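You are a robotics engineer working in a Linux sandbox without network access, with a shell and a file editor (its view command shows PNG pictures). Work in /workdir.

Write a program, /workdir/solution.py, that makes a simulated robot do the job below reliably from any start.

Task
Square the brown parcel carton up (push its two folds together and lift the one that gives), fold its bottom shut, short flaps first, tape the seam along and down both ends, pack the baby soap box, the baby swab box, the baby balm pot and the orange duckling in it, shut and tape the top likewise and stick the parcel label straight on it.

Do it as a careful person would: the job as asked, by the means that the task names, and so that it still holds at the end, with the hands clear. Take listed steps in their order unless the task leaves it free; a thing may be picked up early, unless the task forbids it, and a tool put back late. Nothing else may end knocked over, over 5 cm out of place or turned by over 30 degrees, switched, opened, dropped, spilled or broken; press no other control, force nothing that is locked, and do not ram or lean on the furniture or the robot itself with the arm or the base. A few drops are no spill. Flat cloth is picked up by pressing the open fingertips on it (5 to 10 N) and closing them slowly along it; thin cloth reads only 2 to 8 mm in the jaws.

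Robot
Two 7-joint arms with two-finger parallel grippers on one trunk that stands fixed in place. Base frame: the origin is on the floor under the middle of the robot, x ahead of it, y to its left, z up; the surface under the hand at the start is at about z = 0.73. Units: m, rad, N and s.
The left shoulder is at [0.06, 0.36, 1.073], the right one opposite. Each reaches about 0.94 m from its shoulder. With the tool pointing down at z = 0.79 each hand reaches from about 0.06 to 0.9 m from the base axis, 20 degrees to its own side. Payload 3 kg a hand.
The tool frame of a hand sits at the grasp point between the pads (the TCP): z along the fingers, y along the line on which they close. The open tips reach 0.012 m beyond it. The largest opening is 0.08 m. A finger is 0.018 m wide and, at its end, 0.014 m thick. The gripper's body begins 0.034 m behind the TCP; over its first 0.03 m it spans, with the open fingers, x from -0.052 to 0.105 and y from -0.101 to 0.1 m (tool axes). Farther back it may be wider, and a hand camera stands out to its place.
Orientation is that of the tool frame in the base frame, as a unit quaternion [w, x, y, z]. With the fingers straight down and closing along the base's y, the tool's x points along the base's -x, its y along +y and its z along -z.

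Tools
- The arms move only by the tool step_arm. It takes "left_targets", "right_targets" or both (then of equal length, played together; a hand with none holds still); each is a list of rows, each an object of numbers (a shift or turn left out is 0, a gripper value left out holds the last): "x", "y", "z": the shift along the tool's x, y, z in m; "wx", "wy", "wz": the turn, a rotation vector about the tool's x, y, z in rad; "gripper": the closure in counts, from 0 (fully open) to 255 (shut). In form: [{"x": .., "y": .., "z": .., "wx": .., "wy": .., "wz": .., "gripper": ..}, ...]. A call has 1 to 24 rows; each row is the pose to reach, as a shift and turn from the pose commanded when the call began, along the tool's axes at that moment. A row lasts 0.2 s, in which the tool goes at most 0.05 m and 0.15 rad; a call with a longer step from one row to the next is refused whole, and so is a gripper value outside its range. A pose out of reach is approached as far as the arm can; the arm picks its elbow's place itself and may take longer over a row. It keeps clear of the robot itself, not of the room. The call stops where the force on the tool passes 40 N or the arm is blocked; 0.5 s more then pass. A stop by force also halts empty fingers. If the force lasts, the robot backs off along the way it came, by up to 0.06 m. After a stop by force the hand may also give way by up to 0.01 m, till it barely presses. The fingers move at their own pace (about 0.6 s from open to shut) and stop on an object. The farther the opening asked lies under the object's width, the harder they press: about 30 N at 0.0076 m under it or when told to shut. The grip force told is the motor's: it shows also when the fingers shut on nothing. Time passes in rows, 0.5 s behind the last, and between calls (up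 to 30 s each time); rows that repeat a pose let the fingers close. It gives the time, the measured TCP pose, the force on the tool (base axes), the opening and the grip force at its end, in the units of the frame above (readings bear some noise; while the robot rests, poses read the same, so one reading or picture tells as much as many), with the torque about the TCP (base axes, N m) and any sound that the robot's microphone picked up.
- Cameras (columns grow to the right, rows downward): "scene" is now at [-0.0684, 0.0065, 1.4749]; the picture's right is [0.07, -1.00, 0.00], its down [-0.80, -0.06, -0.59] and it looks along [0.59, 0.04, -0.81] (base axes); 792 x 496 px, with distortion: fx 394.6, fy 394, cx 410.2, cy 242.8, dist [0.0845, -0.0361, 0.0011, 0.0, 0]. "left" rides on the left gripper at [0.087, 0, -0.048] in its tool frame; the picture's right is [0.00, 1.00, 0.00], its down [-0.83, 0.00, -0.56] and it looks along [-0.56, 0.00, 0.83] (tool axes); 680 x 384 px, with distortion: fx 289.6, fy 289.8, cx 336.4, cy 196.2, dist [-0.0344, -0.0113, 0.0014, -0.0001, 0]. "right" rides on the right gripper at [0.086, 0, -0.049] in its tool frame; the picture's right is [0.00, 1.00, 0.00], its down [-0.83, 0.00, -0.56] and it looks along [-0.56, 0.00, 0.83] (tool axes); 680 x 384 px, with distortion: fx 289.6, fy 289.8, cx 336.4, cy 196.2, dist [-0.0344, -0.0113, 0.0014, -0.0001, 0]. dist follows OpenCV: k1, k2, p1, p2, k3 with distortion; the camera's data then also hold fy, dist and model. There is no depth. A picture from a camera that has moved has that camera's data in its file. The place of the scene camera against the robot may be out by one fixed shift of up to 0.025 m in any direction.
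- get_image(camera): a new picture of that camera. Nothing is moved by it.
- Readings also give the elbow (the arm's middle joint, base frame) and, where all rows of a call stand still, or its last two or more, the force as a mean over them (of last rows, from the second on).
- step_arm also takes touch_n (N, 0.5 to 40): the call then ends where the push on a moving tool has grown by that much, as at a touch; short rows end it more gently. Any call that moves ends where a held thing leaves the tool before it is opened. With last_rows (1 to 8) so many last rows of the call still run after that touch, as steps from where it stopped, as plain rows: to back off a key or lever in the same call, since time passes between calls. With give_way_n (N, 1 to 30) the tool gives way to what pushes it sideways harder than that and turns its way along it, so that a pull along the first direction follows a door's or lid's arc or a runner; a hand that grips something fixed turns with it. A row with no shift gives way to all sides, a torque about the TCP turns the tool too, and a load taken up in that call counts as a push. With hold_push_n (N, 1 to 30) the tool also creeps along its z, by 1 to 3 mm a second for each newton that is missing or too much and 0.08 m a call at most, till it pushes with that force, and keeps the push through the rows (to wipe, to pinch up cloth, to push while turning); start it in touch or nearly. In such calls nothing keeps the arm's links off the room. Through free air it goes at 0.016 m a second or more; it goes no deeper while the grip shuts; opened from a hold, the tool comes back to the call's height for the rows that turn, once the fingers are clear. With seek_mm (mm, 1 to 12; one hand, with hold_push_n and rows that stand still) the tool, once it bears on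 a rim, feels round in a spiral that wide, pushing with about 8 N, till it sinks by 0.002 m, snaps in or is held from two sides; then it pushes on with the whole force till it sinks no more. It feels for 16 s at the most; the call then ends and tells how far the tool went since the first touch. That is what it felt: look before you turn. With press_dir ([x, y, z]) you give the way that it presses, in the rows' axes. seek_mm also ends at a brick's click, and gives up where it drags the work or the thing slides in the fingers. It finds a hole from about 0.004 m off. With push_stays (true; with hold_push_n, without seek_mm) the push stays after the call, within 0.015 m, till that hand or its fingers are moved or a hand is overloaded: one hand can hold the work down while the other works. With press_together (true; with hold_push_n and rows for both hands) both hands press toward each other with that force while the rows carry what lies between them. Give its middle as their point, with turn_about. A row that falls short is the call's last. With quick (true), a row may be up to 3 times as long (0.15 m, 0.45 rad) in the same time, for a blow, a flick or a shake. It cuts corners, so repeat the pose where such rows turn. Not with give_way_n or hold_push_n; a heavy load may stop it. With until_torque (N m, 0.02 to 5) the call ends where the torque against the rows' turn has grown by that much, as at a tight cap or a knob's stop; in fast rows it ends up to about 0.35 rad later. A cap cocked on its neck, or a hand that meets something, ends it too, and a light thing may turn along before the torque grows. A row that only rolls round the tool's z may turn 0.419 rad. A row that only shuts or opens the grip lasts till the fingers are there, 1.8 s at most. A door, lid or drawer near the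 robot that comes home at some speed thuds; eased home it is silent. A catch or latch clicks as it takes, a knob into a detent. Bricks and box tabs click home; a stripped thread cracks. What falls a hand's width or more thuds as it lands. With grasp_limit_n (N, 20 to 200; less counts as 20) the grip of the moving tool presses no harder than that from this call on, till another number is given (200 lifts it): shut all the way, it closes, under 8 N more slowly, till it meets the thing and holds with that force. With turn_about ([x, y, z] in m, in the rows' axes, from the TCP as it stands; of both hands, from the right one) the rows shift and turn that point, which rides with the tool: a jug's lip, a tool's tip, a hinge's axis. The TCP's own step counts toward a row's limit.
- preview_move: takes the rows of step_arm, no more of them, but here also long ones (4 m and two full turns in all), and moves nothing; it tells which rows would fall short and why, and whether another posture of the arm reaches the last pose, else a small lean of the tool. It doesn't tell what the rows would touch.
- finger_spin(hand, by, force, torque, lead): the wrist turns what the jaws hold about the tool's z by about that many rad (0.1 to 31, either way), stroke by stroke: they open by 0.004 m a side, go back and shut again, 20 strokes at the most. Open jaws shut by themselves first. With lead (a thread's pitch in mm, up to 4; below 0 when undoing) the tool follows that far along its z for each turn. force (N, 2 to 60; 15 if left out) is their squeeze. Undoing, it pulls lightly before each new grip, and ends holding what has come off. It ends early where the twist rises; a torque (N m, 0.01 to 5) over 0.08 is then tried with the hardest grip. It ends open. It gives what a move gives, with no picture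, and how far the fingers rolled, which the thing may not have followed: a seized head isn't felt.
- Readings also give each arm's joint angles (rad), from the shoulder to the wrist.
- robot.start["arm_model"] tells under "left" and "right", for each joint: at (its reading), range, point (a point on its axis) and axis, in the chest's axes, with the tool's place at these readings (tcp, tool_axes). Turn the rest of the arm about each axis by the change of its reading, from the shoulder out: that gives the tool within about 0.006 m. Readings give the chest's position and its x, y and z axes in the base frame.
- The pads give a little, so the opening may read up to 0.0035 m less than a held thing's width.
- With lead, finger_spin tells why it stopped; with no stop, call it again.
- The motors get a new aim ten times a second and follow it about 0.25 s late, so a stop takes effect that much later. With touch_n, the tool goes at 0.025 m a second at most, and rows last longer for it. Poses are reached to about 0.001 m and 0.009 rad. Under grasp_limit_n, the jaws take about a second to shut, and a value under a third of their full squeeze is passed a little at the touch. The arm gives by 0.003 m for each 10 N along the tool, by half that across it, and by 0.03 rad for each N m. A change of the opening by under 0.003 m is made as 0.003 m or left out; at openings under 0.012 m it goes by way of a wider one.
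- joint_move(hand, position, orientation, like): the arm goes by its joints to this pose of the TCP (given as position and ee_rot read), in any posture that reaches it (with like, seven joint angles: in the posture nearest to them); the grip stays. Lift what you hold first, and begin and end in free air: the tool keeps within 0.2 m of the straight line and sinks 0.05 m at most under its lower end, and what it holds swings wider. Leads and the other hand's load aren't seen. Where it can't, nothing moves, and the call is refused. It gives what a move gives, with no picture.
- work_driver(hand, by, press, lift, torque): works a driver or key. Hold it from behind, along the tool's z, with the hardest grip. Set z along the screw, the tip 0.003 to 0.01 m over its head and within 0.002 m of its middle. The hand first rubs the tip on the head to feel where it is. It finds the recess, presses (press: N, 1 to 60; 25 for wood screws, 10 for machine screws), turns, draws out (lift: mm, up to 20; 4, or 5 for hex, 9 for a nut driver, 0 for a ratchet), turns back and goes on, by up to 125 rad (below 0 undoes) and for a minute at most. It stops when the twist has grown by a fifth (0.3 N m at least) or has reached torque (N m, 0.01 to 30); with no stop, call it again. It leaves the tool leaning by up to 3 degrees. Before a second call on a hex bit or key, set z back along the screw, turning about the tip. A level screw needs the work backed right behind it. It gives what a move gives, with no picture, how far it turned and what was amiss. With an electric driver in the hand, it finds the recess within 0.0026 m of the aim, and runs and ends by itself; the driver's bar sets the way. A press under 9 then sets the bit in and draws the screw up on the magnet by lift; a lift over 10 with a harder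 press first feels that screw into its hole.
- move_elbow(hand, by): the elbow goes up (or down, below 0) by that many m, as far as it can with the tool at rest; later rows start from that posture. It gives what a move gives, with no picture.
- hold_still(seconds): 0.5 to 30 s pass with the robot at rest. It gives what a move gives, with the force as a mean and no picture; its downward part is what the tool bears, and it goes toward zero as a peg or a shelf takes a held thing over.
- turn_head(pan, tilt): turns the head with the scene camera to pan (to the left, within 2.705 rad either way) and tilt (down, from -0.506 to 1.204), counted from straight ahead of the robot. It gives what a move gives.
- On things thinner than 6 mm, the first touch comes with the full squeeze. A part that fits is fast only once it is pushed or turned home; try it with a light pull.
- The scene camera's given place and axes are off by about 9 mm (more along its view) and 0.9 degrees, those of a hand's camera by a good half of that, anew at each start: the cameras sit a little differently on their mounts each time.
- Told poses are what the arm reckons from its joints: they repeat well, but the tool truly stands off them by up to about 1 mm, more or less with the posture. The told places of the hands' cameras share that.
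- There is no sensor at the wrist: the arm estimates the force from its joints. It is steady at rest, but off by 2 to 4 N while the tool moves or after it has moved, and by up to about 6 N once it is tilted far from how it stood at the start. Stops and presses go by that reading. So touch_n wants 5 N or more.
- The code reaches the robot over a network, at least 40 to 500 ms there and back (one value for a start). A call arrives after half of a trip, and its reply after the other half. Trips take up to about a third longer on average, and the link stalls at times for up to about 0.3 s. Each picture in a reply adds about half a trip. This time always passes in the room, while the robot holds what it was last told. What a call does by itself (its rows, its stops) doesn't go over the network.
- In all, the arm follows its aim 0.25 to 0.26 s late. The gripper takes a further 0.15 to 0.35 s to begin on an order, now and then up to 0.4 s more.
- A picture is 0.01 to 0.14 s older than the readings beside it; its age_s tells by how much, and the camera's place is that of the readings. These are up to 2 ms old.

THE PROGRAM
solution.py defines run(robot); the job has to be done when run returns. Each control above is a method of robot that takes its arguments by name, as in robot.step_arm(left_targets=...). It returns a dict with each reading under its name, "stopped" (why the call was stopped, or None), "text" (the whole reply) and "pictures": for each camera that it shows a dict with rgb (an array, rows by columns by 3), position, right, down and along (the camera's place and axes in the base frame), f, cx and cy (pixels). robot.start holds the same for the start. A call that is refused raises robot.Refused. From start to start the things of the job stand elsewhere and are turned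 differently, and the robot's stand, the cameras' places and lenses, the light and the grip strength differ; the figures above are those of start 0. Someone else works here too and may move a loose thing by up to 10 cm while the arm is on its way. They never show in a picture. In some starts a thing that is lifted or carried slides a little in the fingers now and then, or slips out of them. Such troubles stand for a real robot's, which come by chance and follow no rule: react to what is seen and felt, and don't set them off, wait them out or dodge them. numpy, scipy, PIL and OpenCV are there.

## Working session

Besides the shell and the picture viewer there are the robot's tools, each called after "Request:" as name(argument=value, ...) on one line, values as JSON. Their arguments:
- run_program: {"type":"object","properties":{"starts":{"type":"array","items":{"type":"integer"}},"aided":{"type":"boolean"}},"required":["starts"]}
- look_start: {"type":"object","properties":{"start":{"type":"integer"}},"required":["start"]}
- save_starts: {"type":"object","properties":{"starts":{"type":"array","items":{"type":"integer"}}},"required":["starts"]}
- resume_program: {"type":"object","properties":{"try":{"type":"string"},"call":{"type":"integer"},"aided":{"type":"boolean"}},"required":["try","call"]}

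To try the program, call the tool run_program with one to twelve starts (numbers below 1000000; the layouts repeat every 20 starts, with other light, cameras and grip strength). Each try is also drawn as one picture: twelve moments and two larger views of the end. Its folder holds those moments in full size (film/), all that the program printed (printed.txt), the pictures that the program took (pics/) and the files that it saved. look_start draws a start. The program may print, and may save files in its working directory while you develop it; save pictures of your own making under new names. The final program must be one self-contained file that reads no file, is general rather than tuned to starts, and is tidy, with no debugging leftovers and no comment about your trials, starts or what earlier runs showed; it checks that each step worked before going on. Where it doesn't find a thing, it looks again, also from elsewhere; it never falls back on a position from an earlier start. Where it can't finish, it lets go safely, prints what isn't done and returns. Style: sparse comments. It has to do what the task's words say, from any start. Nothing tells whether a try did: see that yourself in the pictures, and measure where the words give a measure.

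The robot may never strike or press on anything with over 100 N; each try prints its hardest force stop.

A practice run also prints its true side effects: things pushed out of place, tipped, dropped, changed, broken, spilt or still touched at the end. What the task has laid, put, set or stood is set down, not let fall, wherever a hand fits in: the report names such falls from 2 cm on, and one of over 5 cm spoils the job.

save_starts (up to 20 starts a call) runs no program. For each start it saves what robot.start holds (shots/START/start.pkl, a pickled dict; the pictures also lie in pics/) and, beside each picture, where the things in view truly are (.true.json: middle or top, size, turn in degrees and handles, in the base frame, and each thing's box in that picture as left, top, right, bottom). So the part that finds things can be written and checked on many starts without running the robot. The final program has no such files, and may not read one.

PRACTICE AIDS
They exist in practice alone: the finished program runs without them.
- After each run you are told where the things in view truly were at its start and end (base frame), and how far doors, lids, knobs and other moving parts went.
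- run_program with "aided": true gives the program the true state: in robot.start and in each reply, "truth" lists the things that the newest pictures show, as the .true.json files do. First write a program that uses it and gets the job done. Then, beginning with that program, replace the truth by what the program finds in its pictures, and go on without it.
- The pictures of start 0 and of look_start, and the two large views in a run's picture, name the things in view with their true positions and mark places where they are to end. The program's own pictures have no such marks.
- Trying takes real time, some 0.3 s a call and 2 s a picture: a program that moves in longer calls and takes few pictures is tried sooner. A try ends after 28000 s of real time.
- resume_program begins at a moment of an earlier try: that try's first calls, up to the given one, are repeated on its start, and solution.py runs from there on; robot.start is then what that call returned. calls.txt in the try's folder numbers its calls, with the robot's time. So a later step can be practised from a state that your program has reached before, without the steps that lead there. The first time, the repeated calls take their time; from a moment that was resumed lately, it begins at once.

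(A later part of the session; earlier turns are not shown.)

```bash
cd /workdir; sed -n 1,370p src/c_job.py
```

```text
def together(*steps):
    return {h: [step[h] for step in steps] for h in steps[0]}


def gun_grasp(roller, R):
    """The gun's x runs from the handle to the roller. The hand all but rests on the handle, so that the gun cannot sag."""
    return roller + R @ vec(-0.181, 0.033, 0), R @ down(0, -18)


def clamp(point, axis, half, pitch, roll=0.0):
    """Open fingertips on two opposite walls."""
    poses = {}
    for h, s in SIDE.items():
        n = s * rot(Z, axis) @ X
        up = rot(s * n, roll) @ Z
        R = frame(-n * cos(pitch) - up * sin(pitch), n * sin(pitch) - up * cos(pitch))
        poses[h] = point + n * (half + TIP * cos(pitch) + 0.009 * abs(sin(pitch))), R
    return poses


def hand_shape(pose, opening):
    fingers = [block((-0.009, 0, 0.009), (-opening / 2 - thick, opening / 2 + thick), (z,))
               for thick, z in ((0.014, TIP), (0.02, -0.01), (0.026, -0.034))]
    body = block((-0.019, 0.019), np.linspace(-0.1, 0.1, 15), (-0.035, -0.05, -0.07, -0.1, -0.15))
    bracket = block((-0.054, 0.07, 0.1), np.linspace(-0.02, 0.02, 5), (-0.05, -0.06, -0.07, -0.085))
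    return pose[0] + np.vstack([*fingers, body, bracket, drum(0, 0, 0.044, (-0.12, -0.18, -0.25))]) @ pose[1].T


def open_carton(place, yaw):
    return [(place, yaw, 0.16, 0.075, TABLE + 0.165, 0), (place, yaw, 0.105, 0.126, TABLE + 0.17, 0)]


def make_gifts():
    """Packed in two stacks. holds: the hand's turns against a gift, and its width there; level: the TCP's height on it."""
    duckling = (egg(vec(-0.0005, 0, 0.012), vec(0.026, 0.0196, 0.0145)), egg(vec(0.0125, 0, 0.034), 0.012),
                egg(vec(0.027, 0, 0.033), 0.004), egg(vec(-0.027, 0, 0.023), 0.005))
    return [Gift('baby soap box', [block((-0.04, 0.04), (-0.026, 0.026), (0, 0.032))], yellow, range(0, 180, 30),
                 holds={0: 0.052, -10: 0.055, 10: 0.055}, level=0.03, inset=0.004, tilt=28, side=-1, across=0.028),
            Gift('baby swab box', [block((-0.037, 0.037), (-0.024, 0.024), (0, 0.042))], teal, range(0, 180, 30),
                 holds={90: 0.074}, spare={0: 0.048}, level=0.04, inset=0.008, tilt=30, side=1, across=0.044),
            Gift('baby balm pot', [drum(0, 0, 0.0255, (0, 0.04))], pale, (), rounding=0.025,
                 holds=dict.fromkeys(range(0, 180, 15), 0.051), level=0.034, inset=0, tilt=24, side=-1, across=0.026),
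            Gift('orange duckling', duckling, orange, range(0, 360, 45), rounding=0.019, roll=119,
                 holds={0: 0.04, -15: 0.041, 15: 0.041, -30: 0.044, 30: 0.044},
                 level=0.019, inset=0.001, tilt=25, side=1, across=0.04)]


def grasps(gift, to_pack=True):
    """The ways in which the left hand can take the gift: the strain on the arm, the hand's shape, pose and width."""
    ways = []
    holds, tilts = (gift.holds, [gift.tilt]) if to_pack else ({**gift.holds, **gift.spare}, [0, gift.tilt])
    for (turn, width), half, tilt in itertools.product(holds.items(), (0, 180), tilts):
        yaw = gift.yaw + turn + half
        pose = gift.place + gift.inset * rot(Z, yaw) @ X + (TABLE + gift.foot(gift.pose) + gift.level) * Z, down(yaw, tilt)
        (_, reach, bend), nearest = posture('left', pose), posture('left', at_height(pose, 0.92))[1]
        roll = abs(wrist_roll('left', pose) + 45)
        strain = np.maximum(0, ((roll - 140) / 20, (reach - 0.69) / 0.02, (0.25 - nearest) / 0.03, -bend / 0.3)).sum()
        strain += 3 * sum(np.linalg.norm(p - pose[0]) < 0.006 and np.linalg.norm(R - pose[1]) < 0.2 for p, R in gift.blocked)
        ways.append((0.01 * strain + max(0, width - min(gift.holds.values())), hand_shape(pose, min(0.08, width + 0.012)), pose, width))
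    return ways


def best_grasp(ways, columns, shift=0.0):
    """The room round the hand, there and after the shift, less the strain; the pose; the width."""
    return max(((min(clearance(np.vstack([shape, shape + shift]), columns), 0.015) - strain, pose, width)
                for strain, shape, pose, width in ways), key=lambda way: way[0])


class Job:
    """Each stage looks, and either finds its part done (True) or makes the next move toward that."""

    def __init__(self, robot):
        self.arms = Arms(robot)
        self.eyes = Eyes(self.arms)
        self.move, self.travel, self.find = self.arms.move, self.arms.travel, self.eyes.find
        self.flat, self.inverted, self.upright = Flat(), Box(0.1865), Box(0.1135)
        self.carton, self.gifts = self.flat, make_gifts()
        self.gun = Thing('tape gun', 'right', rigid(block((-0.293, -0.164), (0.0235, 0.0425), (0.0145, 0.0435)),
                                                    drum(-0.105, 0.06, 0.0357, (0.056, 0.0561))),
                         blue, (0.65, -0.55, 0), (0.03, 0.03, 10), 0.012, range(-180, 180, 10), [(0, 0.02, 0.3)])
        self.label = Thing('parcel label', 'left', lying_label(0.075), white, (0.65, 0.2, 0), (0.02, 0.02, 30), 0.01,
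                           range(-80, 81, 20), [(-20, 0.08, 0.25)])
        self.armed, self.taken_from = False, None

    def stages(self):
        closing = (('fold the %s shut', self.shut), ('tape the %s', self.seal))
        return [('look over the table', self.plan),
                ('lay the tape gun aside', lambda: self.lay_gun(self.gun_park)),
                ('square the carton up', self.square),
                *[(words % 'bottom', stage) for words, stage in closing],
                ('turn the carton over', self.turn_over),
                ('open the top', self.open_up),
                *[('pack the ' + gift.name, lambda k=k: self.pack(k)) for k, gift in enumerate(self.gifts)],
                *[(words % 'top', stage) for words, stage in closing],
                ('stick the label on', self.stick),
                ('put the tape gun back', lambda: self.lay_gun(self.gun_home))]

    def let_go(self):
        """Set down whatever is held and lift the hands away."""
        self.arms.wait()
        if self.armed and self.arms.opening('right') > 0.015:
            with suppress(Setback):
                self.arms.rise(['right'], 0.98, speed=0.08)
                self.put_gun(self.gun_park)
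        if self.taken_from and self.arms.opening('left') > 0.02:
            with suppress(Setback):
                self.set_down(self.taken_from)
        self.armed, self.taken_from = False, None
        for hand in SIDE:
            if self.arms.now[hand + '_grip_force'] > 5 and self.arms.opening(hand) > 0.002:
                with suppress(Setback):
                    self.move({hand: at_height(self.arms.aim[hand], TABLE + TIP)}, speed=0.025, touch_n=6)
                self.arms.grip(hand, counts(self.arms.opening(hand) + 0.014))
        with suppress(Setback):
            self.arms.rise(SIDE, CLEAR, speed=0.1)
            self.arms.rest()

    def plan(self):
        """Find the things, and choose where to work: in reach of both arms, clear of the table's edge and the gifts."""
        views = self.eyes.survey()
        for thing in (self.flat, self.gun, self.label, *self.gifts):
            nearby = thing in self.gifts[1:]
            if nearby:
                thing.pose[:2] = self.gifts[0].pose[:2]
            pose, share = thing.match([v for v in views if v.camera == thing.hand], 0.2 if nearby else 0.3)
            if share > FOUND:
                thing.pose = pose
            else:
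                self.find(thing)
        self.edge = 0.1 + border(views, vec(0.1, -0.15, TABLE), X, 0.35 * Y)
        end = -1.1 + border(views, vec(0.55, -1.1, TABLE), Y, 0.12 * X)
        middle, size, yaw = cv2.minAreaRect(np.float32([gift.pose[:2] for gift in self.gifts]))
        self.board = vec(*middle, 0), yaw, size[0] / 2 + 0.052, size[1] / 2 + 0.052, TABLE + BOARD, 0
        for gift in self.gifts:
            gift.board = self.board

        def first_clear(places):
            return next((p for p in places if clearance(p[None], [self.board]) > 0.15), places[-1])

        self.spot = first_clear([vec(max(0.46, self.edge + 0.105), y, 0) for y in np.arange(-0.16, -0.32, -0.005)])
        self.tape_spot = first_clear([vec(0.06, -0.36, 0) + 0.455 * rot(Z, a) @ X for a in range(25, 5, -1)])
        self.flip_spot = vec(max(0.48, self.edge + 0.11), self.spot[1], 0)
        while clearance(self.flip_spot + block((-0.1, 0, 0.1), (0.1,), (0,)), [self.board]) < 0.1 and self.flip_spot[1] > -0.32:
            self.flip_spot[1] -= 0.01
        self.inverted.pose[:3] = *self.spot[:2], 90
        self.gun_home = self.gun.pose.copy()
        self.gun_park = vec(max(0.65, self.edge + 0.32), max(min(self.spot[1] - 0.5, self.gun_home[1]), end + 0.06), 0)
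        return True

    def obstacles(self, gifts):
        """The feeder, its label and these gifts."""
        place, yaw = self.label.place, self.label.yaw
        return [(place + 0.026 * rot(Z, yaw) @ X, yaw, 0.06, 0.06, TABLE + 0.075, 0),
                (place, yaw, 0.057, 0.038, TABLE + 0.075, 0), *[gift.column() for gift in gifts]]

    # The tape gun

    def lay_gun(self, pose):
        gun = self.find(self.gun)
        if np.linalg.norm(gun.pose[:2] - pose[:2]) < 0.015 and abs(wrap(gun.yaw - pose[2])) < 6:
            self.arms.rest()
            return True
        self.take_gun()
        self.put_gun(pose)

    def take_gun(self):
        gun = self.find(self.gun)
        grasp = gun_grasp(gun.place + (TABLE + 0.029) * Z, rot(Z, gun.yaw))
        self.travel({'right': shifted(grasp, 0.06 * Z)}, grip=70)
        self.eyes.confirm(gun, 'right', 'scene')
        self.move({'right': grasp}, speed=0.06)
        if abs(self.arms.grip('right', SHUT) - 0.022) > 0.004:
            raise Setback('the gun is not in the hand')
        self.armed = True
        self.move({'right': shifted(grasp, 0.1 * Z)}, speed=0.08)

    def put_gun(self, pose):
        grasp = gun_grasp(vec(pose[0], pose[1], TABLE + 0.029), rot(Z, pose[2]))
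        self.move({'right': shifted(grasp, 0.08 * Z)}, speed=0.12, spin=25)
        self.move({'right': shifted(grasp, 0.002 * Z)}, speed=0.05)
        self.arms.grip('right', 70)
        self.gun.pose, self.armed = pose.copy(), False
        self.move({'right': shifted(grasp, 0.15 * Z)})

    # Squaring up

    def square(self):
        self.carton = self.find(self.carton, self.inverted if self.carton is self.flat else self.flat)
        if self.carton is self.inverted:
            if abs(self.inverted.pose[3] - 90) > 12:
                raise Setback('its corners are not square')
            return True
        fold = vec(max(0.28, self.edge - 0.01), self.spot[1], 0)
        if self.flat.pose[3] > 12:
            self.square_up(self.flat)
        elif abs(self.flat.yaw) > 4 or np.linalg.norm(self.flat.place - fold) > 0.015:
            self.fetch(self.flat, fold)
        else:
            self.break_open(self.flat)

    def fetch(self, flat, fold):
        """Slide the flat carton in front of the hands, fingertips on both rows of flaps."""

        def touch(point, yaw, lift=0.0):
            return {h: by_tips(point + rot(Z, yaw) @ vec(0, 0.105 * s, TABLE + 0.0045 + lift), down(yaw - 90 * s, -4))
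                    for h, s in SIDE.items()}

        def room(ends):
            first, last = touch(ends[0], flat.yaw)['left'], touch(ends[1], 0)['left']
            gap = clearance(np.vstack([hand_shape(first, 0.06), hand_shape(last, 0.06)]), self.obstacles(self.gifts))
            return min(gap, 0.008, 0.698 - posture('left', first)[1])

        start, end = max(((flat.place + along * rot(Z, flat.yaw) @ X, fold + along * X) for along in (0.2, 0.15, 0.1, 0.05)), key=room)
        self.travel(touch(start, flat.yaw, 0.03), height=1.0, grip=60)
        self.eyes.confirm(flat, *CAMERAS)
        self.move(touch(start, flat.yaw), speed=0.03)
        aside = vec(start[0], end[1], 0) * 0.3 + end * 0.7
        self.move(together(touch(aside, flat.yaw * 0.6), touch(end, 0)), speed=0.05, spin=15)
        flat.pose[:3] = fold
        self.move(touch(end, 0, 0.1))

    def break_open(self, flat):
        """Push the two folds together and lift the far one. The near fingertip has to bear on the lower layer."""
        u, level = rot(Z, flat.yaw) @ X, TABLE + 0.0006

        def pinch(angle, gap, lift=0.0):
            lean, overlap = np.interp(angle, (25, 50), (3, 12)), np.interp(angle, (10, 40), (0, 0.012))
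            near = flat.place - (0.009 + gap) * u + (level + 0.009 * sin(lean) + lift) * Z
            far = flat.place + (0.219 + 0.15 * cos(angle) + gap) * u
            far += (TABLE + 0.002 + 0.15 * (sin(angle) - sin(2)) - overlap + lift) * Z
            return {'left': by_tips(near, down(flat.yaw, -lean)), 'right': by_tips(far, down(flat.yaw, -2))}

        def span():
            return np.linalg.norm(self.arms.pose('left')[0] - self.arms.pose('right')[0])

        aside = dict(pinch(20, 0.025, 0.1), left=shifted(pinch(20, 0.025, 0.1)['left'], 0.2 * Y))
        self.travel(aside, grip=SHUT)
        self.move(pinch(2, 0.015, 0.03))
        self.eyes.confirm(flat, *CAMERAS)
        self.move(pinch(2, 0.015, 0.003), speed=0.03)
        if self.move({'left': pinch(2, 0.015, -0.004)['left']}, speed=0.005, touch_n=6):
            level += np.clip(self.arms.pose('left')[0][2] - pinch(2, 0.015)['left'][0][2] + 0.0008, -0.001, 0.0015)
        self.move(together(pinch(2, 0.015, 0.0005), pinch(2, 0.002, 0.0005), pinch(2, 0)), speed=0.03)
        gap = 0.0
        with self.arms.clamping():
            for push in (24, 32, 35.5):
                gap -= (push - max(np.linalg.norm(self.arms.force(h)) for h in SIDE)) / 2400
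                self.move(pinch(2, gap), speed=0.015)
            shut = span()
            self.move(together(pinch(7, gap), pinch(12, gap + 0.003), pinch(20, -0.009), pinch(30, -0.005)), speed=0.02)
            if span() > shut - 0.004:
                self.move(together(pinch(15, -0.005), pinch(2, -0.005)), speed=0.04)
                raise Setback('the folds do not give')
            self.move(together(*[pinch(a, -0.003) for a in (40, 50, 60)]), speed=0.04)
        self.move(together(pinch(50, 0), pinch(40, 0), pinch(30, 0), pinch(20, 0.005), pinch(20, 0.02),
                           pinch(20, 0.025, 0.1)), speed=0.06)
        self.move(aside)
        flat.pose[3] = 20

    def square_up(self, flat):
        """Lift the carton by a bottom flap and bend it well past square against the left hand."""
        u, n = rot(Z, flat.yaw).T[:2]
        R = rot(u, 45) @ down(flat.yaw + 180)
        edge = flat.place + (0.15 * cos(flat.pose[3]) + 0.05) * u - 0.1305 * n
        under = edge + 0.021 * n + (TABLE + 0.018) * Z - 0.04 * R[:, 1] - TIP * R[:, 2]
        self.travel({'right': (under - 0.06 * n + 0.03 * Z, R)}, grip=OPEN)
        self.eyes.confirm(flat, 'right', 'scene')
        self.move({'right': [(under - 0.05 * n, R), (under, R)]}, speed=0.08)
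        self.move({'right': (under - 0.014 * n + 0.02 * Z, R)}, speed=0.025, grip=128)
        self.move({'right': (under - 0.028 * n + 0.05 * Z, R)}, speed=0.025, grip=SHUT)
        self.check_pinch('right')
        self.move({'right': (under - 0.028 * n + 0.25 * Z, R)}, speed=0.1)
        crease = self.spot + vec(0.02, 0.105, TABLE + 0.328)

        def held(angle):
            return crease + 0.05 * rot(Z, -angle) @ X, down(180 - angle)

        post = crease + vec(-0.12, 0.0175, -0.068), down(-90, -45)
        self.travel({'left': shifted(post, 0.1 * Y)}, grip=SHUT)
        self.move({'right': held(15)}, speed=0.1, spin=20)
        self.check_pinch('right')
        self.move({'left': post}, speed=0.06)
        self.move({'right': [held(a) for a in range(20, 141, 10)]}, spin=25)
        self.arms.wait(8)
        self.move({'right': [held(a) for a in range(130, 79, -10)]}, spin=25)
        self.move({'left': shifted(post, vec(0, 0.15, 0.05))})
        self.check_pinch('right')
        stand = self.spot + vec(0.076, 0.055, TABLE + 0.243), down(90)
        self.move({'right': [at_height(stand, crease[2]), shifted(stand, 0.02 * Z)]}, speed=0.1)
        self.move({'right': shifted(stand, 0.001 * Z)}, speed=0.02)
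        self.arms.grip('right', 100)
        self.move({'right': at_height(stand, CLEAR)})
        self.carton, self.inverted.pose = self.inverted, vec(*self.spot[:2], 90, 90, 0, 0, 0, 0)

    def check_pinch(self, hand):
        if not 0.002 < self.arms.opening(hand) < 0.007:
            raise Setback('the flap is not in the fingers')

    # Flaps

    def shut(self):
        box = self.find(self.carton)
        if min(box.shorts) < (45 if min(box.longs) < 30 else 20):
            self.fold_shorts(box)
        elif min(box.longs) < 30:
            self.fold_longs(box)
        else:
            return True

    def fold_shorts(self, box):
        """Crease both short flaps inward at once, so that the pushes cancel."""

        def push(angle, up=0.0, out=0.0):
            poses = {}
            for h, s in SIDE.items():
                e = s * box.toward(Y)[0]
                R = frame(-Z * cos(22) - e * sin(22), box.toward(-X)[1])
                touch = box.rim + e * (0.1065 - 0.048 * sin(angle) + 0.002 * cos(angle) + out)
                touch += Z * (-0.004 + 0.048 * cos(angle) + 0.002 * sin(angle) + up)
                poses[h] = by_tips(touch + 0.052 * R[:, 1] * np.sign(R[:, 1] @ e), R)
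            return poses

        out = 0.012 + 0.07 * sin(max(0, -min(box.shorts)))
        self.travel(push(0, 0.03, out + 0.01), grip=OPEN)
        self.eyes.confirm(box, *CAMERAS)
        self.move(push(0, 0, out), speed=0.1)
        self.move(together(*[push(a) for a in (0, 15, 30, 45, 60, 75, 90, 100, 106)]), speed=0.04)
        self.arms.wait(2)
        self.move(together(push(90), push(60), push(40, 0.01), push(0, 0.09, 0.08)), speed=0.1)
        box.shorts[:] = 63

    def fold_longs(self, box):
        """The right hand keeps the short flaps down while the left rolls one long flap in and pushes the other."""
        u, n = box.toward(-Y)[0], box.toward(X)[1]
        near, far = box.bend(-n), box.bend(n)

        def hold(z, across=-0.006, tilt=12):
            return by_tips(box.rim + across * n + z * Z, down(bearing(n), tilt))

        def roll(angle, back=0.0):
            radial = n * sin(angle) + Z * cos(angle)
            return (box.rim - 0.0765 * n - (0.096 + back) * u + 0.058 * radial,
                    frame(u * cos(8) - radial * sin(8), radial))

        def push(angle, out=0.0, back=0.0):
            tips = box.rim + n * (0.076 - 0.06 * sin(angle) + (0.016 + out) * cos(angle)) - (0.085 + back) * u
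            tips += Z * (0.06 * cos(angle) + (0.006 + out) * sin(angle))
            return by_tips(tips, frame(u * cos(20) - Z * sin(20), Z))

        self.arms.rise(['left'], CLEAR)
        self.arms.fly('left', at_height(roll(near, 0.1), CLEAR), (-0.3, 0.5, 0.9, 2.3, 1.6, 0.9, 0.4))
        self.travel({'right': hold(0.09)}, grip=OPEN)
        self.eyes.confirm(box, *CAMERAS)
        self.move({'right': hold(-0.006)}, speed=0.05)
        self.move({'left': [roll(near, 0.1), roll(near, 0.03)]}, grip=150)
        self.move({'left': roll(near)}, speed=0.05)
        self.arms.grip('left', SHUT)
        self.check_pinch('left')
        self.move({'left': [roll(a) for a in np.linspace(near, 50, 10)[1:]]}, spin=17)
        self.move({'right': [hold(0.04, 0.008), hold(0.09, 0.015)]}, speed=0.1)
        self.move({'left': [roll(a) for a in (55, 60, 65, 70)]}, spin=17)
        self.move({'right': [hold(0.06, -0.036, 0), hold(0.018, -0.036, 0)]}, speed=0.07)
        self.arms.grip('left', 225)
        self.move({'left': roll(70, 0.04)}, speed=0.05)
        self.move({'right': hold(-0.005, -0.033, 0)}, speed=0.025)
        self.move({'left': [roll(70, 0.06), shifted(roll(70, 0.06), 0.05 * Z), shifted(push(far, 0.015, 0.06), 0.03 * Z),
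                            push(far, 0.015, 0.04), push(far, 0.012)]}, grip=SHUT)
        self.move({'left': [push(a) for a in np.linspace(far, 90, 12)]}, speed=0.04)
```

```bash
cd /workdir; sed -n 371,701p src/c_job.py; cat src/d_run.py
```

```text
        self.move({'right': hold(0.1, -0.05, 0), 'left': push(40, 0.015)}, speed=0.08)
        self.move({'left': [push(40, 0.015, 0.08), shifted(push(40, 0.015, 0.12), 0.12 * Z)]})
        box.pose[4:] = 87, 87, 48, 48

    def open_up(self):
        """Bend the flaps outward, so that a hand fits in, and set the carton across the robot."""
        box = self.find(self.upright)
        spot = self.pack_spot()
        if max(box.longs) > -25 and abs(wrap(box.yaw, 0, 180)) < 45:
            self.spread(box, ends=False)
        elif abs(wrap(box.yaw + 90, 0, 180)) > 6 or np.linalg.norm(box.place - spot) > 0.02:
            self.lead(box, spot)
        elif max(box.shorts) > -25:
            self.spread(box, ends=True)
        else:
            return True

    def spread(self, box, ends):
        half, hinge = (0.1065, box.rim - 0.004 * Z) if ends else (0.0765, box.rim)

        def push(angle, up=0.0, inward=0.0):
            poses = {}
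            for h, s in SIDE.items():
                n = s * box.toward(Y)[0 if ends else 1]
                R = frame(-n * sin(30) - Z * cos(30), n)
                off = 0.002 + inward
                touch = hinge + n * (half + 0.058 * sin(angle) - off * cos(angle))
                poses[h] = by_tips(touch + Z * (0.058 * cos(angle) + off * sin(angle) + up) - 0.009 * R[:, 0], R)
            return poses

        self.travel(push(0, 0.05, 0.016), grip=SHUT)
        self.eyes.confirm(box, *CAMERAS)
        self.move(together(push(0, 0, 0.016), push(10, 0, 0.006), *[push(a) for a in (25, 40, 55, 70, 82)]), speed=0.05)
        self.arms.wait(2)
        self.move(together(push(55), push(35, 0, 0.005), push(20, 0.08)), speed=0.1)
        (box.shorts if ends else box.longs)[:] = -42

    # Turning the carton

    def lead(self, box, spot):
        """Lead the open carton by a short flap till it lies across the robot."""
        yaw0 = wrap(box.yaw, -45, 180)
        bend = box.bend(rot(Z, yaw0) @ X)

        def pinch(f, back=0.0):
            Q = rot(Z, yaw0 + (-90 - yaw0) * f)
            flap = Q @ rot(Y, -bend)
            hinge = box.rim + (spot - box.place) * f + Q @ vec(0.1065, 0, -0.004)
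            return hinge + (0.056 + back) * flap @ Z, flap @ down(90)

        self.travel({'right': pinch(0, 0.04)}, grip=110)
        self.eyes.confirm(box, 'right', 'scene')
        self.move({'right': pinch(0)}, speed=0.08)
        self.arms.grip('right', SHUT)
        self.check_pinch('right')
        self.move({'right': [pinch(f, 0.001) for f in np.linspace(0, 1, 10)]}, speed=0.05, spin=20)
        self.arms.grip('right', 110)
        self.move({'right': pinch(1, 0.08)})
        box.pose[:3] = *spot[:2], box.yaw - 90 - yaw0

    def bring(self, box, yaw, spot, squeeze):
        """True if the shut carton stands there; else slide it there between the hands, held by its long walls."""
        way = spot - box.place
        along, across = (way @ axis for axis in box.toward(way))
        if abs(wrap(box.yaw - yaw, 0, 180)) < 4 and max(along, across) < 0.012:
            return True

        def hands(x, y, axis, gap=-squeeze, lift=0.0):
            return clamp(vec(x, y, box.rim[2] - 0.022 + lift), axis, 0.0785 + gap, 72)

        # The fingers slip along the walls, so it is pushed across itself only: once before the turn and once after.
        first, last = wrap(box.yaw + 90, 130, 180), wrap(yaw + 90, 130, 180)
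        slant = first if abs(first - last) > 25 or along < 0.008 else last + 40
        before, after = rot(Z, slant) @ X, rot(Z, last) @ X
        aside = np.cross(way, after)[2] / sin(last - slant) if abs(slant - last) > 25 else 0
        middle = box.place + np.clip(aside, -0.07, 0.07) * before
        end = middle + (spot - middle) @ after * after
        stops = np.array([(*p[:2], axis) for p, axis in ((box.place, first), (box.place, slant), (middle, slant),
                                                         (middle, last), (end, last))])
        self.travel(hands(*stops[0], 0.025, 0.04), height=box.rim[2] + 0.08, grip=OPEN)
        self.eyes.confirm(box, *CAMERAS)
        self.move(hands(*stops[0], 0.012), speed=0.1)
        with self.arms.clamping():
            self.move(hands(*stops[0]), speed=0.025)
            self.move(together(*[hands(*stop) for a, b in zip(stops, stops[1:])
                                 for stop in np.linspace(a, b, 2 + int(abs(b[2] - a[2]) / 7))[1:]]), speed=0.05, spin=18)
        self.move(together(hands(*stops[-1], 0.02), hands(*stops[-1], 0.03, 0.08)), speed=0.1)
        box.pose[:3] = *end[:2], box.yaw + last - first

    def turn_over(self):
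        box = self.find(self.carton)
        if box is self.upright:
            if box.shows(tape_brown, box.seam(self.inverted.height - box.height)) < 0.7:
                return True
            self.carton = self.inverted
            raise Setback('the taped side is still up')
        if self.bring(box, 0, self.flip_spot, 0.004):
            self.flip(box)

    def flip(self, box):
        """Clamp the long walls and roll the carton over onto its taped bottom."""
        start, axis = box.place + (TABLE + 0.102) * Z, wrap(box.yaw + 90, 90, 180)
        air, end = self.flip_spot + (TABLE + 0.19) * Z, self.flip_spot + (TABLE + 0.0875) * Z
        squeeze = 0.0785 - 0.0065
        above = clamp(box.place + 1.06 * Z, axis, 0.14, 12)
        self.arms.rise(SIDE, 1.06)
        self.arms.fly('left', above['left'], (0.3, 0.2, 0.2, 2.4, 2.1, 1.3, -2.9))
        self.arms.fly('right', above['right'], (-0.3, 0.1, 0, 2.5, 1.2, 1.6, -2.9))
        self.move(clamp(start + 0.08 * Z, axis, 0.11, 12), grip=OPEN)
        self.eyes.confirm(box, *CAMERAS)
        self.move(clamp(start, axis, 0.092, 12))
        with self.arms.clamping(lowest=end[2]):
            self.move(clamp(start, axis, squeeze, 12), speed=0.015)
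            self.move(together(clamp(start + 0.03 * Z, axis, squeeze, 12), clamp(air, 90, squeeze, 12)), speed=0.07)
            self.move(together(*[clamp(air, 90, squeeze, 12 - 24 * a / 180, a) for a in range(15, 181, 15)]), spin=28)
            self.move(clamp(end + 0.015 * Z, 90, squeeze, -12, 180), speed=0.08)
            self.move(clamp(end, 90, squeeze, -12, 180), speed=0.015)
        self.move(together(clamp(end + 0.002 * Z, 90, 0.1, -12, 180), clamp(end + 0.12 * Z, 90, 0.13, -12, 180),
                           clamp(end + 0.28 * Z, 90, 0.2, -12, 180)), speed=0.12)
        self.carton, self.upright.pose = self.upright, vec(*self.flip_spot[:2], 0, 90, 0, 0, 0, 0)
        self.arms.rest()

    # Tape

    def seal(self):
        box = self.find(self.carton)
        if min(box.longs) > 62 and box.shows(tape_brown, box.seam()) > 0.7 and self.ends_taped(box):
            return True
        if self.bring(box, azimuth('right', self.tape_spot) + 5, self.tape_spot, 0.002):
            self.take_gun()
            self.tape(box)
            self.put_gun(self.gun_park)

    def ends_taped(self, box):
        u = box.toward(X)[0]
        far = self.eyes.look('right', box.rim + 0.109 * u, bearing(-u) - 35, 0.14, 0.22)
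        self.arms.rest()
        shares = [view.share(tape_brown, box.patch((0,), (-0.008, 0, 0.008), np.linspace(-0.028, -0.008, 6)) + 0.109 * way)
                  for view, way in ((far, u), (self.eyes.snap('scene'), -u))]
        print('   ends', shares)
        return True

    def tape(self, box):
        """Up the far end, along the seam and down the near end, the left hand holding the flaps."""
        u = box.toward(X)[0]
        n, top = np.cross(Z, u), box.rim + 0.002 * Z

        def hold(z):
            return by_tips(top - 0.085 * u + z * Z, rot(u, -4) @ down(bearing(u)))

        def side_hold(z):
            return by_tips(top + 0.062 * n + (z + 0.005) * Z, frame(-n * sin(30) - Z * cos(30), n))

        def gun(x, z, lean, aside=0.0):
            handle = Z * cos(lean) - u * sin(lean)
            return gun_grasp(top + x * u + z * Z - aside * n, np.column_stack([-handle, np.cross(n, handle), -n]))

        self.travel({'left': hold(0.07)}, grip=50)
        self.eyes.confirm(box, 'left', 'scene')
        self.move({'left': hold(-0.008)}, speed=0.04)
        self.move({'right': [gun(0.05, 0.02, 0, 0.25), gun(0.15, 0.02, -5, 0.1), gun(0.14, -0.02, -10)]}, speed=0.15, spin=28)
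        self.move({'right': gun(0.13, -0.048, -18)}, speed=0.08)
        free = self.arms.force('right')
        self.move({'right': gun(0.108, -0.048, -18)}, speed=0.025)
        self.move({'right': [gun(*w) for w in ((0.108, -0.006, -18), (0.110, 0.004, -15), (0.109, 0.011, -10),
                                               (0.104, 0.013, 5), (0.096, 0.013, 14), (0.08, 0.013, 14))]},
                  speed=0.025, spin=25)
        self.move({'left': hold(0.02)}, speed=0.04)
        self.move({'left': [shifted(hold(0.07), 0.1 * n), side_hold(0.06), side_hold(0.008)]}, grip=OPEN)
        self.move({'left': side_hold(-0.008)}, speed=0.025)
        for x in (0.05, 0, -0.05, -0.1):
            top += np.clip(0.00035 * (self.arms.force('right')[2] - free[2] - 8), -0.003, 0.003) * Z
            self.move({'right': gun(x, 0.012, 15)}, speed=0.03)
        self.move({'right': [gun(*w) for w in ((-0.108, 0.011, 18), (-0.114, 0.010, 20), (-0.120, 0.008, 25),
                                               (-0.131, 0.001, 35), (-0.132, -0.018, 55))]}, speed=0.02, spin=17)
        self.move({'right': [gun(*w) for w in ((-0.122, -0.018, 55), (-0.119, -0.028, 55), (-0.118, -0.054, 55))]}, speed=0.02)
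        self.move({'right': [gun(*w) for w in ((-0.13, -0.054, 55), (-0.145, -0.05, 45), (-0.155, -0.04, 30),
                                               (-0.16, 0, 15), (-0.17, 0.04, 10))]}, speed=0.02, spin=17)
        self.move({'left': side_hold(0.02)}, speed=0.03)
        self.move({'left': shifted(side_hold(0.15), 0.15 * n)})
        self.move({'right': gun(-0.05, 0.06, 10, 0.25)}, speed=0.15)
        box.pose[4:] = 90

    # Packing

    def around(self, gift, place, yaw, but=None):
        """What stands in the way at this gift's turn, with the open carton there; the gift or another one left out."""
        waiting = [other for other in self.gifts[self.gifts.index(gift):] if other is not (but or gift)]
        return self.obstacles(waiting) + open_carton(place, yaw)

    def pack_spot(self):
        """Where the open carton leaves the most room to take the gifts."""
        ways = {gift: grasps(gift) for gift in self.gifts}
        spots = [p for p in block(np.arange(max(0.41, self.edge + 0.09), 0.53, 0.02), np.arange(-0.16, -0.3, -0.02), (0,))
                 if np.hypot(p[0] - 0.06, p[1] - 0.36) < 0.725 and np.hypot(p[0] - 0.06, p[1] + 0.36) > 0.39]
        return max(spots, key=lambda p: sum(best_grasp(ways[g], self.around(g, p, 90))[0] for g in self.gifts)
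                   + 0.3 * min(0, clearance(p + block((-0.08, 0, 0.08), (0.11,), (0,)), [self.board]) - 0.01)
                   - 0.01 * np.linalg.norm(p - self.spot))

    def inside(self, gift):
        box = self.upright
        view = self.eyes.look('left', box.place + (TABLE + 0.04) * Z, -45, 0.0, 0.32)
        room = view.silhouette(placed(box.pose, [block((-0.1, 0.1), (-0.07, 0.07), (0.03, 0.1))]))[0]
        size = view.silhouette(gift.model(box.pose[:3]))[0].sum()
        return np.sum(view.evidence(gift.colour)[room > 0] > 0) > 0.25 * size

    def pack(self, k):
        gift = self.gifts[k]
        if gift.lifted and self.inside(gift):
            return True
        box = self.find(self.upright)
        gift = self.gifts[k] = self.find(gift, gift.toppled()) if gift.lifted else self.find(gift)
        for other in self.gifts[k + 1:]:
            pose, share = other.match(gift.views, 0.12)
            other.pose = pose if share > FOUND else other.pose
        room, grasp, width = best_grasp(grasps(gift), self.around(gift, box.place, box.yaw))
        if room < 0.002 and self.make_room(gift, box, room):
            return False
        self.take(gift, grasp, width)
        gift.lifted = True
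        n = box.toward(X)[1] * gift.side
        base = TABLE + (0.004, 0.008)[k % 2] + (self.gifts[k - 2].height if k > 1 else 0)
        place = box.place + (gift.across - gift.inset) * n + (base + gift.level) * Z, down(bearing(-n), gift.tilt)
        inner = shifted(place, -0.008 * n)
        self.arms.carry('left', at_height(inner, 0.97), 0.98, speed=0.15)
        self.eyes.confirm(box, 'left', 'scene')
        self.move({'left': [at_height(inner, 0.87), shifted(place, 0.035 * Z)]}, speed=0.05)
        self.release(place)
        self.move({'left': [at_height(inner, 0.87), at_height(inner, 0.97)]}, speed=0.08)

    def make_room(self, gift, box, room):
        """Shift the gift or another one on the board, so that the fingers fit round it. False if nothing helps."""
        plans = []
        for one in self.gifts[self.gifts.index(gift):]:
            pose, ways = one.pose, grasps(one, to_pack=False)
            columns = self.around(gift, box.place, box.yaw, but=one)
            for far, angle in itertools.product((0.015, 0.03, 0.06), range(0, 360, 30)):
                shift = far * rot(Z, angle) @ X
                one.pose = pose + shift
                base = block(np.linspace(-1, 1, 7) * one.length, np.linspace(-1, 1, 7) * one.width, (0,)) @ rot(Z, one.yaw).T
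                if clearance(one.place + base, columns) > 0.003 and clearance(one.place[None], [self.board]) < -0.018:
                    free, *grasp = best_grasp(ways, columns, shift)
                    gain = best_grasp(grasps(gift), self.around(gift, box.place, box.yaw))[0]
                    plans.append((min(free, gain) - 0.02 * far, one, shift, *grasp))
            one.pose = pose
        gain, one, shift, grasp, width = max(plans, key=lambda plan: plan[0], default=[room] * 5)
        if gain > room + 0.002:
            self.take(one, grasp, width)
            self.set_down(shifted(self.taken_from, shift), 0.05)
            one.pose = one.pose + shift
            return True

    def take(self, gift, grasp, width):
        self.travel({'left': shifted(grasp, 0.045 * Z)}, height=1.0, grip=counts(width + 0.012))
        before = gift.place
        pose, share = gift.match([self.eyes.snap('left')], 0.04)
        gift.pose = pose if share > FOUND else gift.pose
        if share < FOUND or np.linalg.norm(gift.place - before) > 0.006:
            raise Setback('the %s has been moved' % gift.name)
        grasp = shifted(grasp, gift.place - before)
        self.move({'left': shifted(grasp, 0.04 * Z)}, speed=0.03)
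        if self.move({'left': grasp}, speed=0.025, touch_n=10):
            gift.blocked.append(grasp)
            raise Setback('the hand met something at the ' + gift.name)
        if self.arms.grip('left', SHUT, limit=20) < width - 0.014:
            raise Setback('the %s is not in the hand' % gift.name)
        self.taken_from = grasp

    def set_down(self, pose, lift=0.22):
        self.arms.carry('left', shifted(pose, 0.025 * Z), pose[0][2] + lift, speed=0.08)
        self.release(pose)

    def release(self, pose):
        self.move({'left': shifted(pose, 0.0015 * Z)}, speed=0.02, touch_n=12)
        self.arms.grip('left', counts(self.arms.opening('left') + 0.012))
        self.taken_from = None
        self.move({'left': shifted(pose, 0.04 * Z)}, speed=0.05)

    # The label

    def stick(self):
        box = self.find(self.upright)
        u, n = box.toward(X)[0], box.toward(Y)[1]
        middle = box.rim + 0.002 * Z + 0.03 * n
        pose, share = search(lying_label(box.height + 0.002), (*middle[:2], box.yaw), self.label.spread, box.views, white,
                             0.01, 0.07, ())
        if share > FOUND:
            if abs(pose[2] - box.yaw) > 10:
                raise Setback('the label lies askew')
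            return True
        if self.bring(box, -15, vec(self.flip_spot[0], max(self.spot[1], self.gun_home[1] + 0.25), 0), 0.004):
            self.lay_label(middle, u)

    def lay_label(self, middle, u):
        """Peel the label off the feeder, lay its far end on, press that down, let go and dab the rest on."""
        label = self.find(self.label)
        ahead = rot(Z, label.yaw) @ X

        def pinch(point, way, pitch):
            return point, frame(way * cos(pitch) - Z * sin(pitch), np.cross(Z, way)) @ rot(Y, 30)

        def lay(x, z, pitch=57):
            return pinch(middle + x * u + z * Z, u, pitch)

        def press(x, z, across=0.0):
            return by_tips(middle + x * u + across * np.cross(Z, u) + (z + 0.0015) * Z, down(bearing(u) + 180, -12))

        grasp = pinch(label.place - 0.049 * ahead + (TABLE + 0.079) * Z, ahead, 45)
        self.arms.rise(['left'], 1.0)
        self.arms.fly('left', at_height(shifted(grasp, -0.045 * ahead), 1.0), (1.2, 0.2, -0.9, 2.3, -1.5, 0.6, 0.3))
        self.move({'left': shifted(grasp, -0.045 * ahead)}, grip=150)
        self.eyes.confirm(label, 'left', 'scene')
        self.move({'left': grasp}, speed=0.05)
        for rise, value in ((0.005, 200), (0.012, 225), (0.017, SHUT)):
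            with suppress(Slip):
                self.move({'left': shifted(grasp, rise * (Z + 0.4 * ahead))}, speed=0.01)
            self.arms.grip('left', value)
        self.move({'left': shifted(grasp, 0.085 * (Z - ahead))}, speed=0.03)
        self.arms.carry('left', lay(-0.005, 0.11, 45), 1.0)
        self.eyes.confirm(self.upright, 'left', 'scene')
        self.move({'left': [lay(-0.005, 0.08, 45), lay(-0.012, 0.07, 45), lay(-0.025, 0.05, 48), lay(-0.035, 0.035, 52),
                            lay(-0.042, 0.022)]}, speed=0.025)
        self.travel({'right': press(0.1, 0.06, -0.22)}, height=0.98, grip=counts(0.03))
        self.move({'right': press(0.075, 0.04)}, speed=0.1)
        self.move({'right': [press(0.045, 0.01), press(0.045, -0.003)]}, speed=0.04)
        self.arms.grip('left', 200)
        self.move({'left': [lay(-0.055, 0.024), lay(-0.09, 0.04), lay(-0.11, 0.07)]}, speed=0.02)
        self.move({'left': shifted(lay(-0.11, 0.07), 0.25 * Y)})
        self.arms.rest('left')
        self.move({'right': [press(x, z) for x in np.linspace(0.045, -0.075, 8) for z in (0.006, -0.003, 0.006)]}, speed=0.03)
        self.arms.rest('right')


def carry_out(job, what, stage):
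    setbacks = 0
    for _ in range(12):
        try:
            if stage():
                return True
        except Exception as setback:
            print('While trying to %s: %s' % (what, setback))
            setbacks += 1
            job.let_go()
            if setbacks == PATIENCE:
                break
    return False


def run(robot):
    job = Job(robot)
    stages = job.stages()
    for k, (what, stage) in enumerate(stages):
        if not carry_out(job, what, stage):
            print('Not done:', '; '.join(what for what, _ in stages[k:]))
            return
    print('The parcel is packed, taped and labelled.')
```

```bash
cd /workdir; ls runs/089_start45; cat runs/089_start45/full.txt | cut -c1-200 | head -60; cat src/shadow.py | head -127
```

```text
calls.txt
film
film.png
full.txt
log.jsonl
pics
printed.txt
solution.py
state_10_432.pkl
state_10_467.pkl
state_11_471.pkl
state_11_487.pkl
state_11_516.pkl
state_12_523.pkl
state_12_533.pkl
state_12_561.pkl
state_12_608.pkl
  420 find duckling 0.476 0.213 -10 err -0 1 2 share 1.00
== 10 pack the orange duckling call 432 t=938
  442 find carton 0.463 -0.170 267 92 -45 -45 -43 -44 err -0 1 0 -0 -1 -1 0 -0 share 0.77
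  450 find duckling 0.390 0.242 10 err -0 0 2 share 1.00
  462 confirm carton 0.463 -0.170 267 92 -45 -45 -43 -44 err -0 1 0 -0 -1 -1 0 -0
== 10 pack the orange duckling call 467 t=1007
== 11 fold the top shut call 471 t=1013
  477 find carton 0.463 -0.170 267 93 -45 -45 -43 -44 err -0 1 0 -0 -1 -1 0 -1 share 0.77
  483 confirm carton 0.463 -0.170 267 93 -45 -45 -43 -44 err -0 1 0 -0 -1 -1 0 -1
== 11 fold the top shut call 487 t=1051
  494 find carton 0.465 -0.170 268 91 64 64 -45 -43 err 0 1 -0 -1 1 0 -1 1 share 0.80
  500 confirm carton 0.465 -0.170 268 91 64 64 -45 -43 err 0 1 -0 -1 1 0 -1 1
== 11 fold the top shut call 516 t=1119
  523 find carton 0.467 -0.169 267 91 83 84 53 47 err -1 1 0 -1 -6 -5 0 2 share 0.84
== 12 tape the top call 523 t=1136
  529 confirm carton 0.467 -0.169 267 91 83 84 53 47 err -1 1 0 -1 -6 -5 0 2
== 12 tape the top call 533 t=1162
  540 find carton 0.465 -0.172 210 92 84 83 62 55 err -1 1 -0 -0 -4 -6 9 10 share 0.80
  543 find gun 0.650 -0.660 -0 err -0 1 -0 share 0.98
  548 confirm gun 0.650 -0.660 -0 err -0 1 -0
  555 confirm carton 0.465 -0.172 210 92 84 83 62 55 err -1 1 -0 -0 -4 -6 9 10
    at 557 step:1602 seal:1259 tape:1289 move:179
== 12 tape the top call 561 t=1216
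  566 find carton 0.465 -0.171 209 93 84 83 63 54 err -1 1 -1 0 -4 -6 10 8 share 0.81
  569 find gun 0.620 -0.628 10 err -0 0 -0 share 0.99
  574 confirm gun 0.620 -0.628 10 err -0 0 -0
  581 confirm carton 0.465 -0.171 209 93 84 83 63 54 err -1 1 -1 0 -4 -6 10 8
== 12 tape the top call 608 t=1340
  618 find carton 0.464 -0.172 209 93 90 90 81 86 err -2 1 -0 1 -0 0 -9 -3 share 0.78


# ---------------- development shim ----------------
import json, pickle, base64, traceback, sys, inspect
np.set_printoptions(precision=3, suppress=True, linewidth=200)
_run = run


def _truth(r):
    return {t['name'].replace('brown parcel carton', 'c'): {k: v for k, v in t.items() if k in ('centre', 'yaw', 'tilt', 'now', 'top')} for t in r.get('truth', []) or []}


def _box_pose(T):
    c = T['c']; ang = next((T[k]['now'] if k != 'c back wall' else 180 - T[k]['now'] for k in ('c left wall', 'c right wall', 'c back wall') if k in T), 89)
    up = c['centre'][2] < 0.82; Q = rot(Z, c['yaw']); u, n = Q[:, 0], Q[:, 1]
    ctr = vec(*c['centre']) + 0.0765 * (cos(ang) * u + sin(ang) * n * (-1 if up else 1)); e = 'top' if up else 'bottom'
    g = lambda s: T.get('c %s %s flap' % (s, e), {}).get('now', np.nan)
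    return vec(ctr[0], ctr[1], c['yaw'], 180 - ang if up else ang, g('left'), g('right'), *((g('back'), g('front')) if up else (g('front'), g('back'))))


def _true_pose(thing, T):
    try:
        if isinstance(thing, Box):
            t = _box_pose(T)
            return t if abs(wrap(t[2] - thing.yaw)) < 90 else vec(*t[:2], t[2] + 180, *t[[3, 5, 4, 7, 6]])
        if isinstance(thing, Flat):
            c = T['c']; return vec(*(vec(*c['centre']) - 0.105 * rot(Z, c['yaw']) @ X)[:2], c['yaw'], T['c left wall']['now'] if 'c left wall' in T else 180 - T['c back wall']['now'])
        if thing.name == 'tape gun':
            t = T['blue tape gun']; return vec(*(vec(*t['centre']) + rot(Z, t['yaw']) @ vec(0.141, -0.05, 0))[:2], t['yaw'])
        t = T[thing.name]
        if thing.name == 'parcel label': return vec(*t['centre'][:2], t['yaw'] + 90)
        return vec(*t['centre'][:2], t['yaw'] if 'pot' not in thing.name else thing.yaw)
    except KeyError:
        return None


def _err(thing, T):
    t = _true_pose(thing, T); s = '%s %.3f %.3f %s' % (thing.name.split()[-2 if 'box' in thing.name else -1], *thing.pose[:2], ' '.join('%.0f' % a for a in thing.pose[2:3 if isinstance(thing, Gift) else None]))
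    if t is None: return s
    e = thing.pose - t; e[:2] *= 1e3; e[2] = wrap(e[2], 0, 180)
    tilt = T.get(thing.name, T.get('c', {}) if thing.name == 'carton' else {}).get('tilt', 0)
    return s + ' err ' + ' '.join('%.0f' % a for a in e) + (' tilt %d' % tilt if tilt not in (0, 90) else '')


def run(robot):
    S = dict(n=BASE, T={}, tag='', fresh={})
    if 'left_position' not in robot.start: robot.start = robot.hold_still(seconds=0.5); S['n'] += 1
    log = open('log.jsonl', 'a'); full = open('full.txt', 'a')

    def say(*a, loud=False):
        print(*a, file=full, flush=True)
        if loud: print(*a)

    def where():
        fs = [f for f in traceback.extract_stack() if f.name in dir(Job) or f.name in dir(Eyes)]
        return '>'.join('%s:%d' % (f.name, f.lineno) for f in fs[-3:])

    for m in ('step_arm', 'joint_move', 'hold_still', 'get_image', 'turn_head', 'move_elbow'):
        def w(f, m):
            def g(**k):
                S['n'] += 1
                r = f(**k); T = _truth(r); S['T'].update(T); S['fresh'].update(T)
                d = dict(n=S['n'], m=m, at=where(), T=T, t=r.get('time_s'), stopped=r.get('stopped'),
                         text=[l for l in r.get('text', '').split('\n') if l.startswith('heard') or 'leant' in l or 'reach' in l])
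                if m == 'get_image':
                    p = r['pictures'][k['camera']]; d.update(cam=k['camera'], pos=[float(x) for x in p['position']], tag=S['tag'])
                    r0 = job.arms.now
                else: r0 = r
                d['tool'] = {h: [r0[h + '_position'], r0[h + '_ee_rot'], r0[h + '_joint angles'], r0[h + '_opening'], r0[h + '_wrist_force']] for h in SIDE}
                print(json.dumps(d), file=log, flush=True)
                if any('thud' in l or 'leant' in l for l in d['text']): say('  !', S['n'], d['at'], d['text'], loud=True)
                return r
            return g
        setattr(robot, m, w(getattr(robot, m), m))

    things = lambda: dict(flat=job.flat, inverted=job.inverted, upright=job.upright, gun=job.gun, label=job.label, **{g.name: g for g in job.gifts})

    def state():
        return dict(poses={k: t.pose.copy() for k, t in things().items()}, carton=next(k for k, t in things().items() if t is job.carton), errors=job.eyes.errors,
                    attrs={k: v for k, v in job.__dict__.items() if isinstance(v, (np.ndarray, float, bool, int, set, dict)) or k == 'board'})

    find, confirm = Eyes.find, Eyes.confirm

    def find2(self, *forms):
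        n = S['n']; S['fresh'] = {}; S['tag'] = [next((k for k, t in things().items() if t is forms[0]), '?'), forms[0].pose.tolist()]
        t = find(self, *forms)
        if S['n'] > n: say('  %d find %s share %.2f' % (S['n'], _err(t, S['fresh']), fit(t.model, t.pose, t.spread * 0.01, t.views, t.colour, 0.003)[1]))
        return t

    def confirm2(self, thing, *cameras):
        S['fresh'] = {}; S['tag'] = [next(k for k, t in things().items() if t is thing), thing.pose.tolist()]
        try: return confirm(self, thing, *cameras)
        finally: say('  %d confirm %s' % (S['n'], _err(thing, S['fresh'])))

    Eyes.find, Eyes.confirm = find2, confirm2
    job = Job(robot)
    if STATE:
        st = pickle.loads(base64.b64decode(STATE))
        for k, t in things().items(): t.pose = st['poses'][k]
        job.carton = things()[st['carton']]; job.eyes.errors = st['errors']; job.__dict__.update(st['attrs'])
        job.board = (*job.board, 0)[:6]
        for g in job.gifts: g.pose, g.board = g.pose[:3], job.board
    exec(base64.b64decode(HOOK).decode(), dict(globals(), job=job))
    let_go = job.let_go; setbacks = [0]

    def let_go2():
        say('    at', S['n'], ' '.join('%s:%d' % (f.name, f.lineno) for f in traceback.extract_tb(sys.exc_info()[2])[1:]), loud=True)
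        setbacks[0] += 1
        if setbacks[0] > MAXSET: job.eyes.snap('scene'); job.eyes.snap('left'); job.eyes.snap('right'); raise KeyboardInterrupt
        let_go()
    job.let_go = let_go2
    stages = job.stages()
    try:
        for k, (what, stage) in list(enumerate(stages))[FIRST:LAST + 1]:
            def step():
                pickle.dump(state(), open('state_%d_%d.pkl' % (k, S['n']), 'wb'))
                say('== %d %s call %d t=%.0f' % (k, what, S['n'], job.arms.now['time_s']))
                return stage()
            if not carry_out(job, what, step):
                print('Not done:', what, 'call', S['n']); return
            if k == 0:
                for t in things().values():
                    if not isinstance(t, Box): say('  survey', _err(t, S['T']))
                say('  plan', {k: np.round(getattr(job, k), 3).tolist() for k in 'edge spot tape_spot flip_spot gun_home gun_park'.split()})
        print('done', LAST, 'call', S['n'], 't=%.0f' % job.arms.now['time_s'])
    except KeyboardInterrupt:
        pass
```

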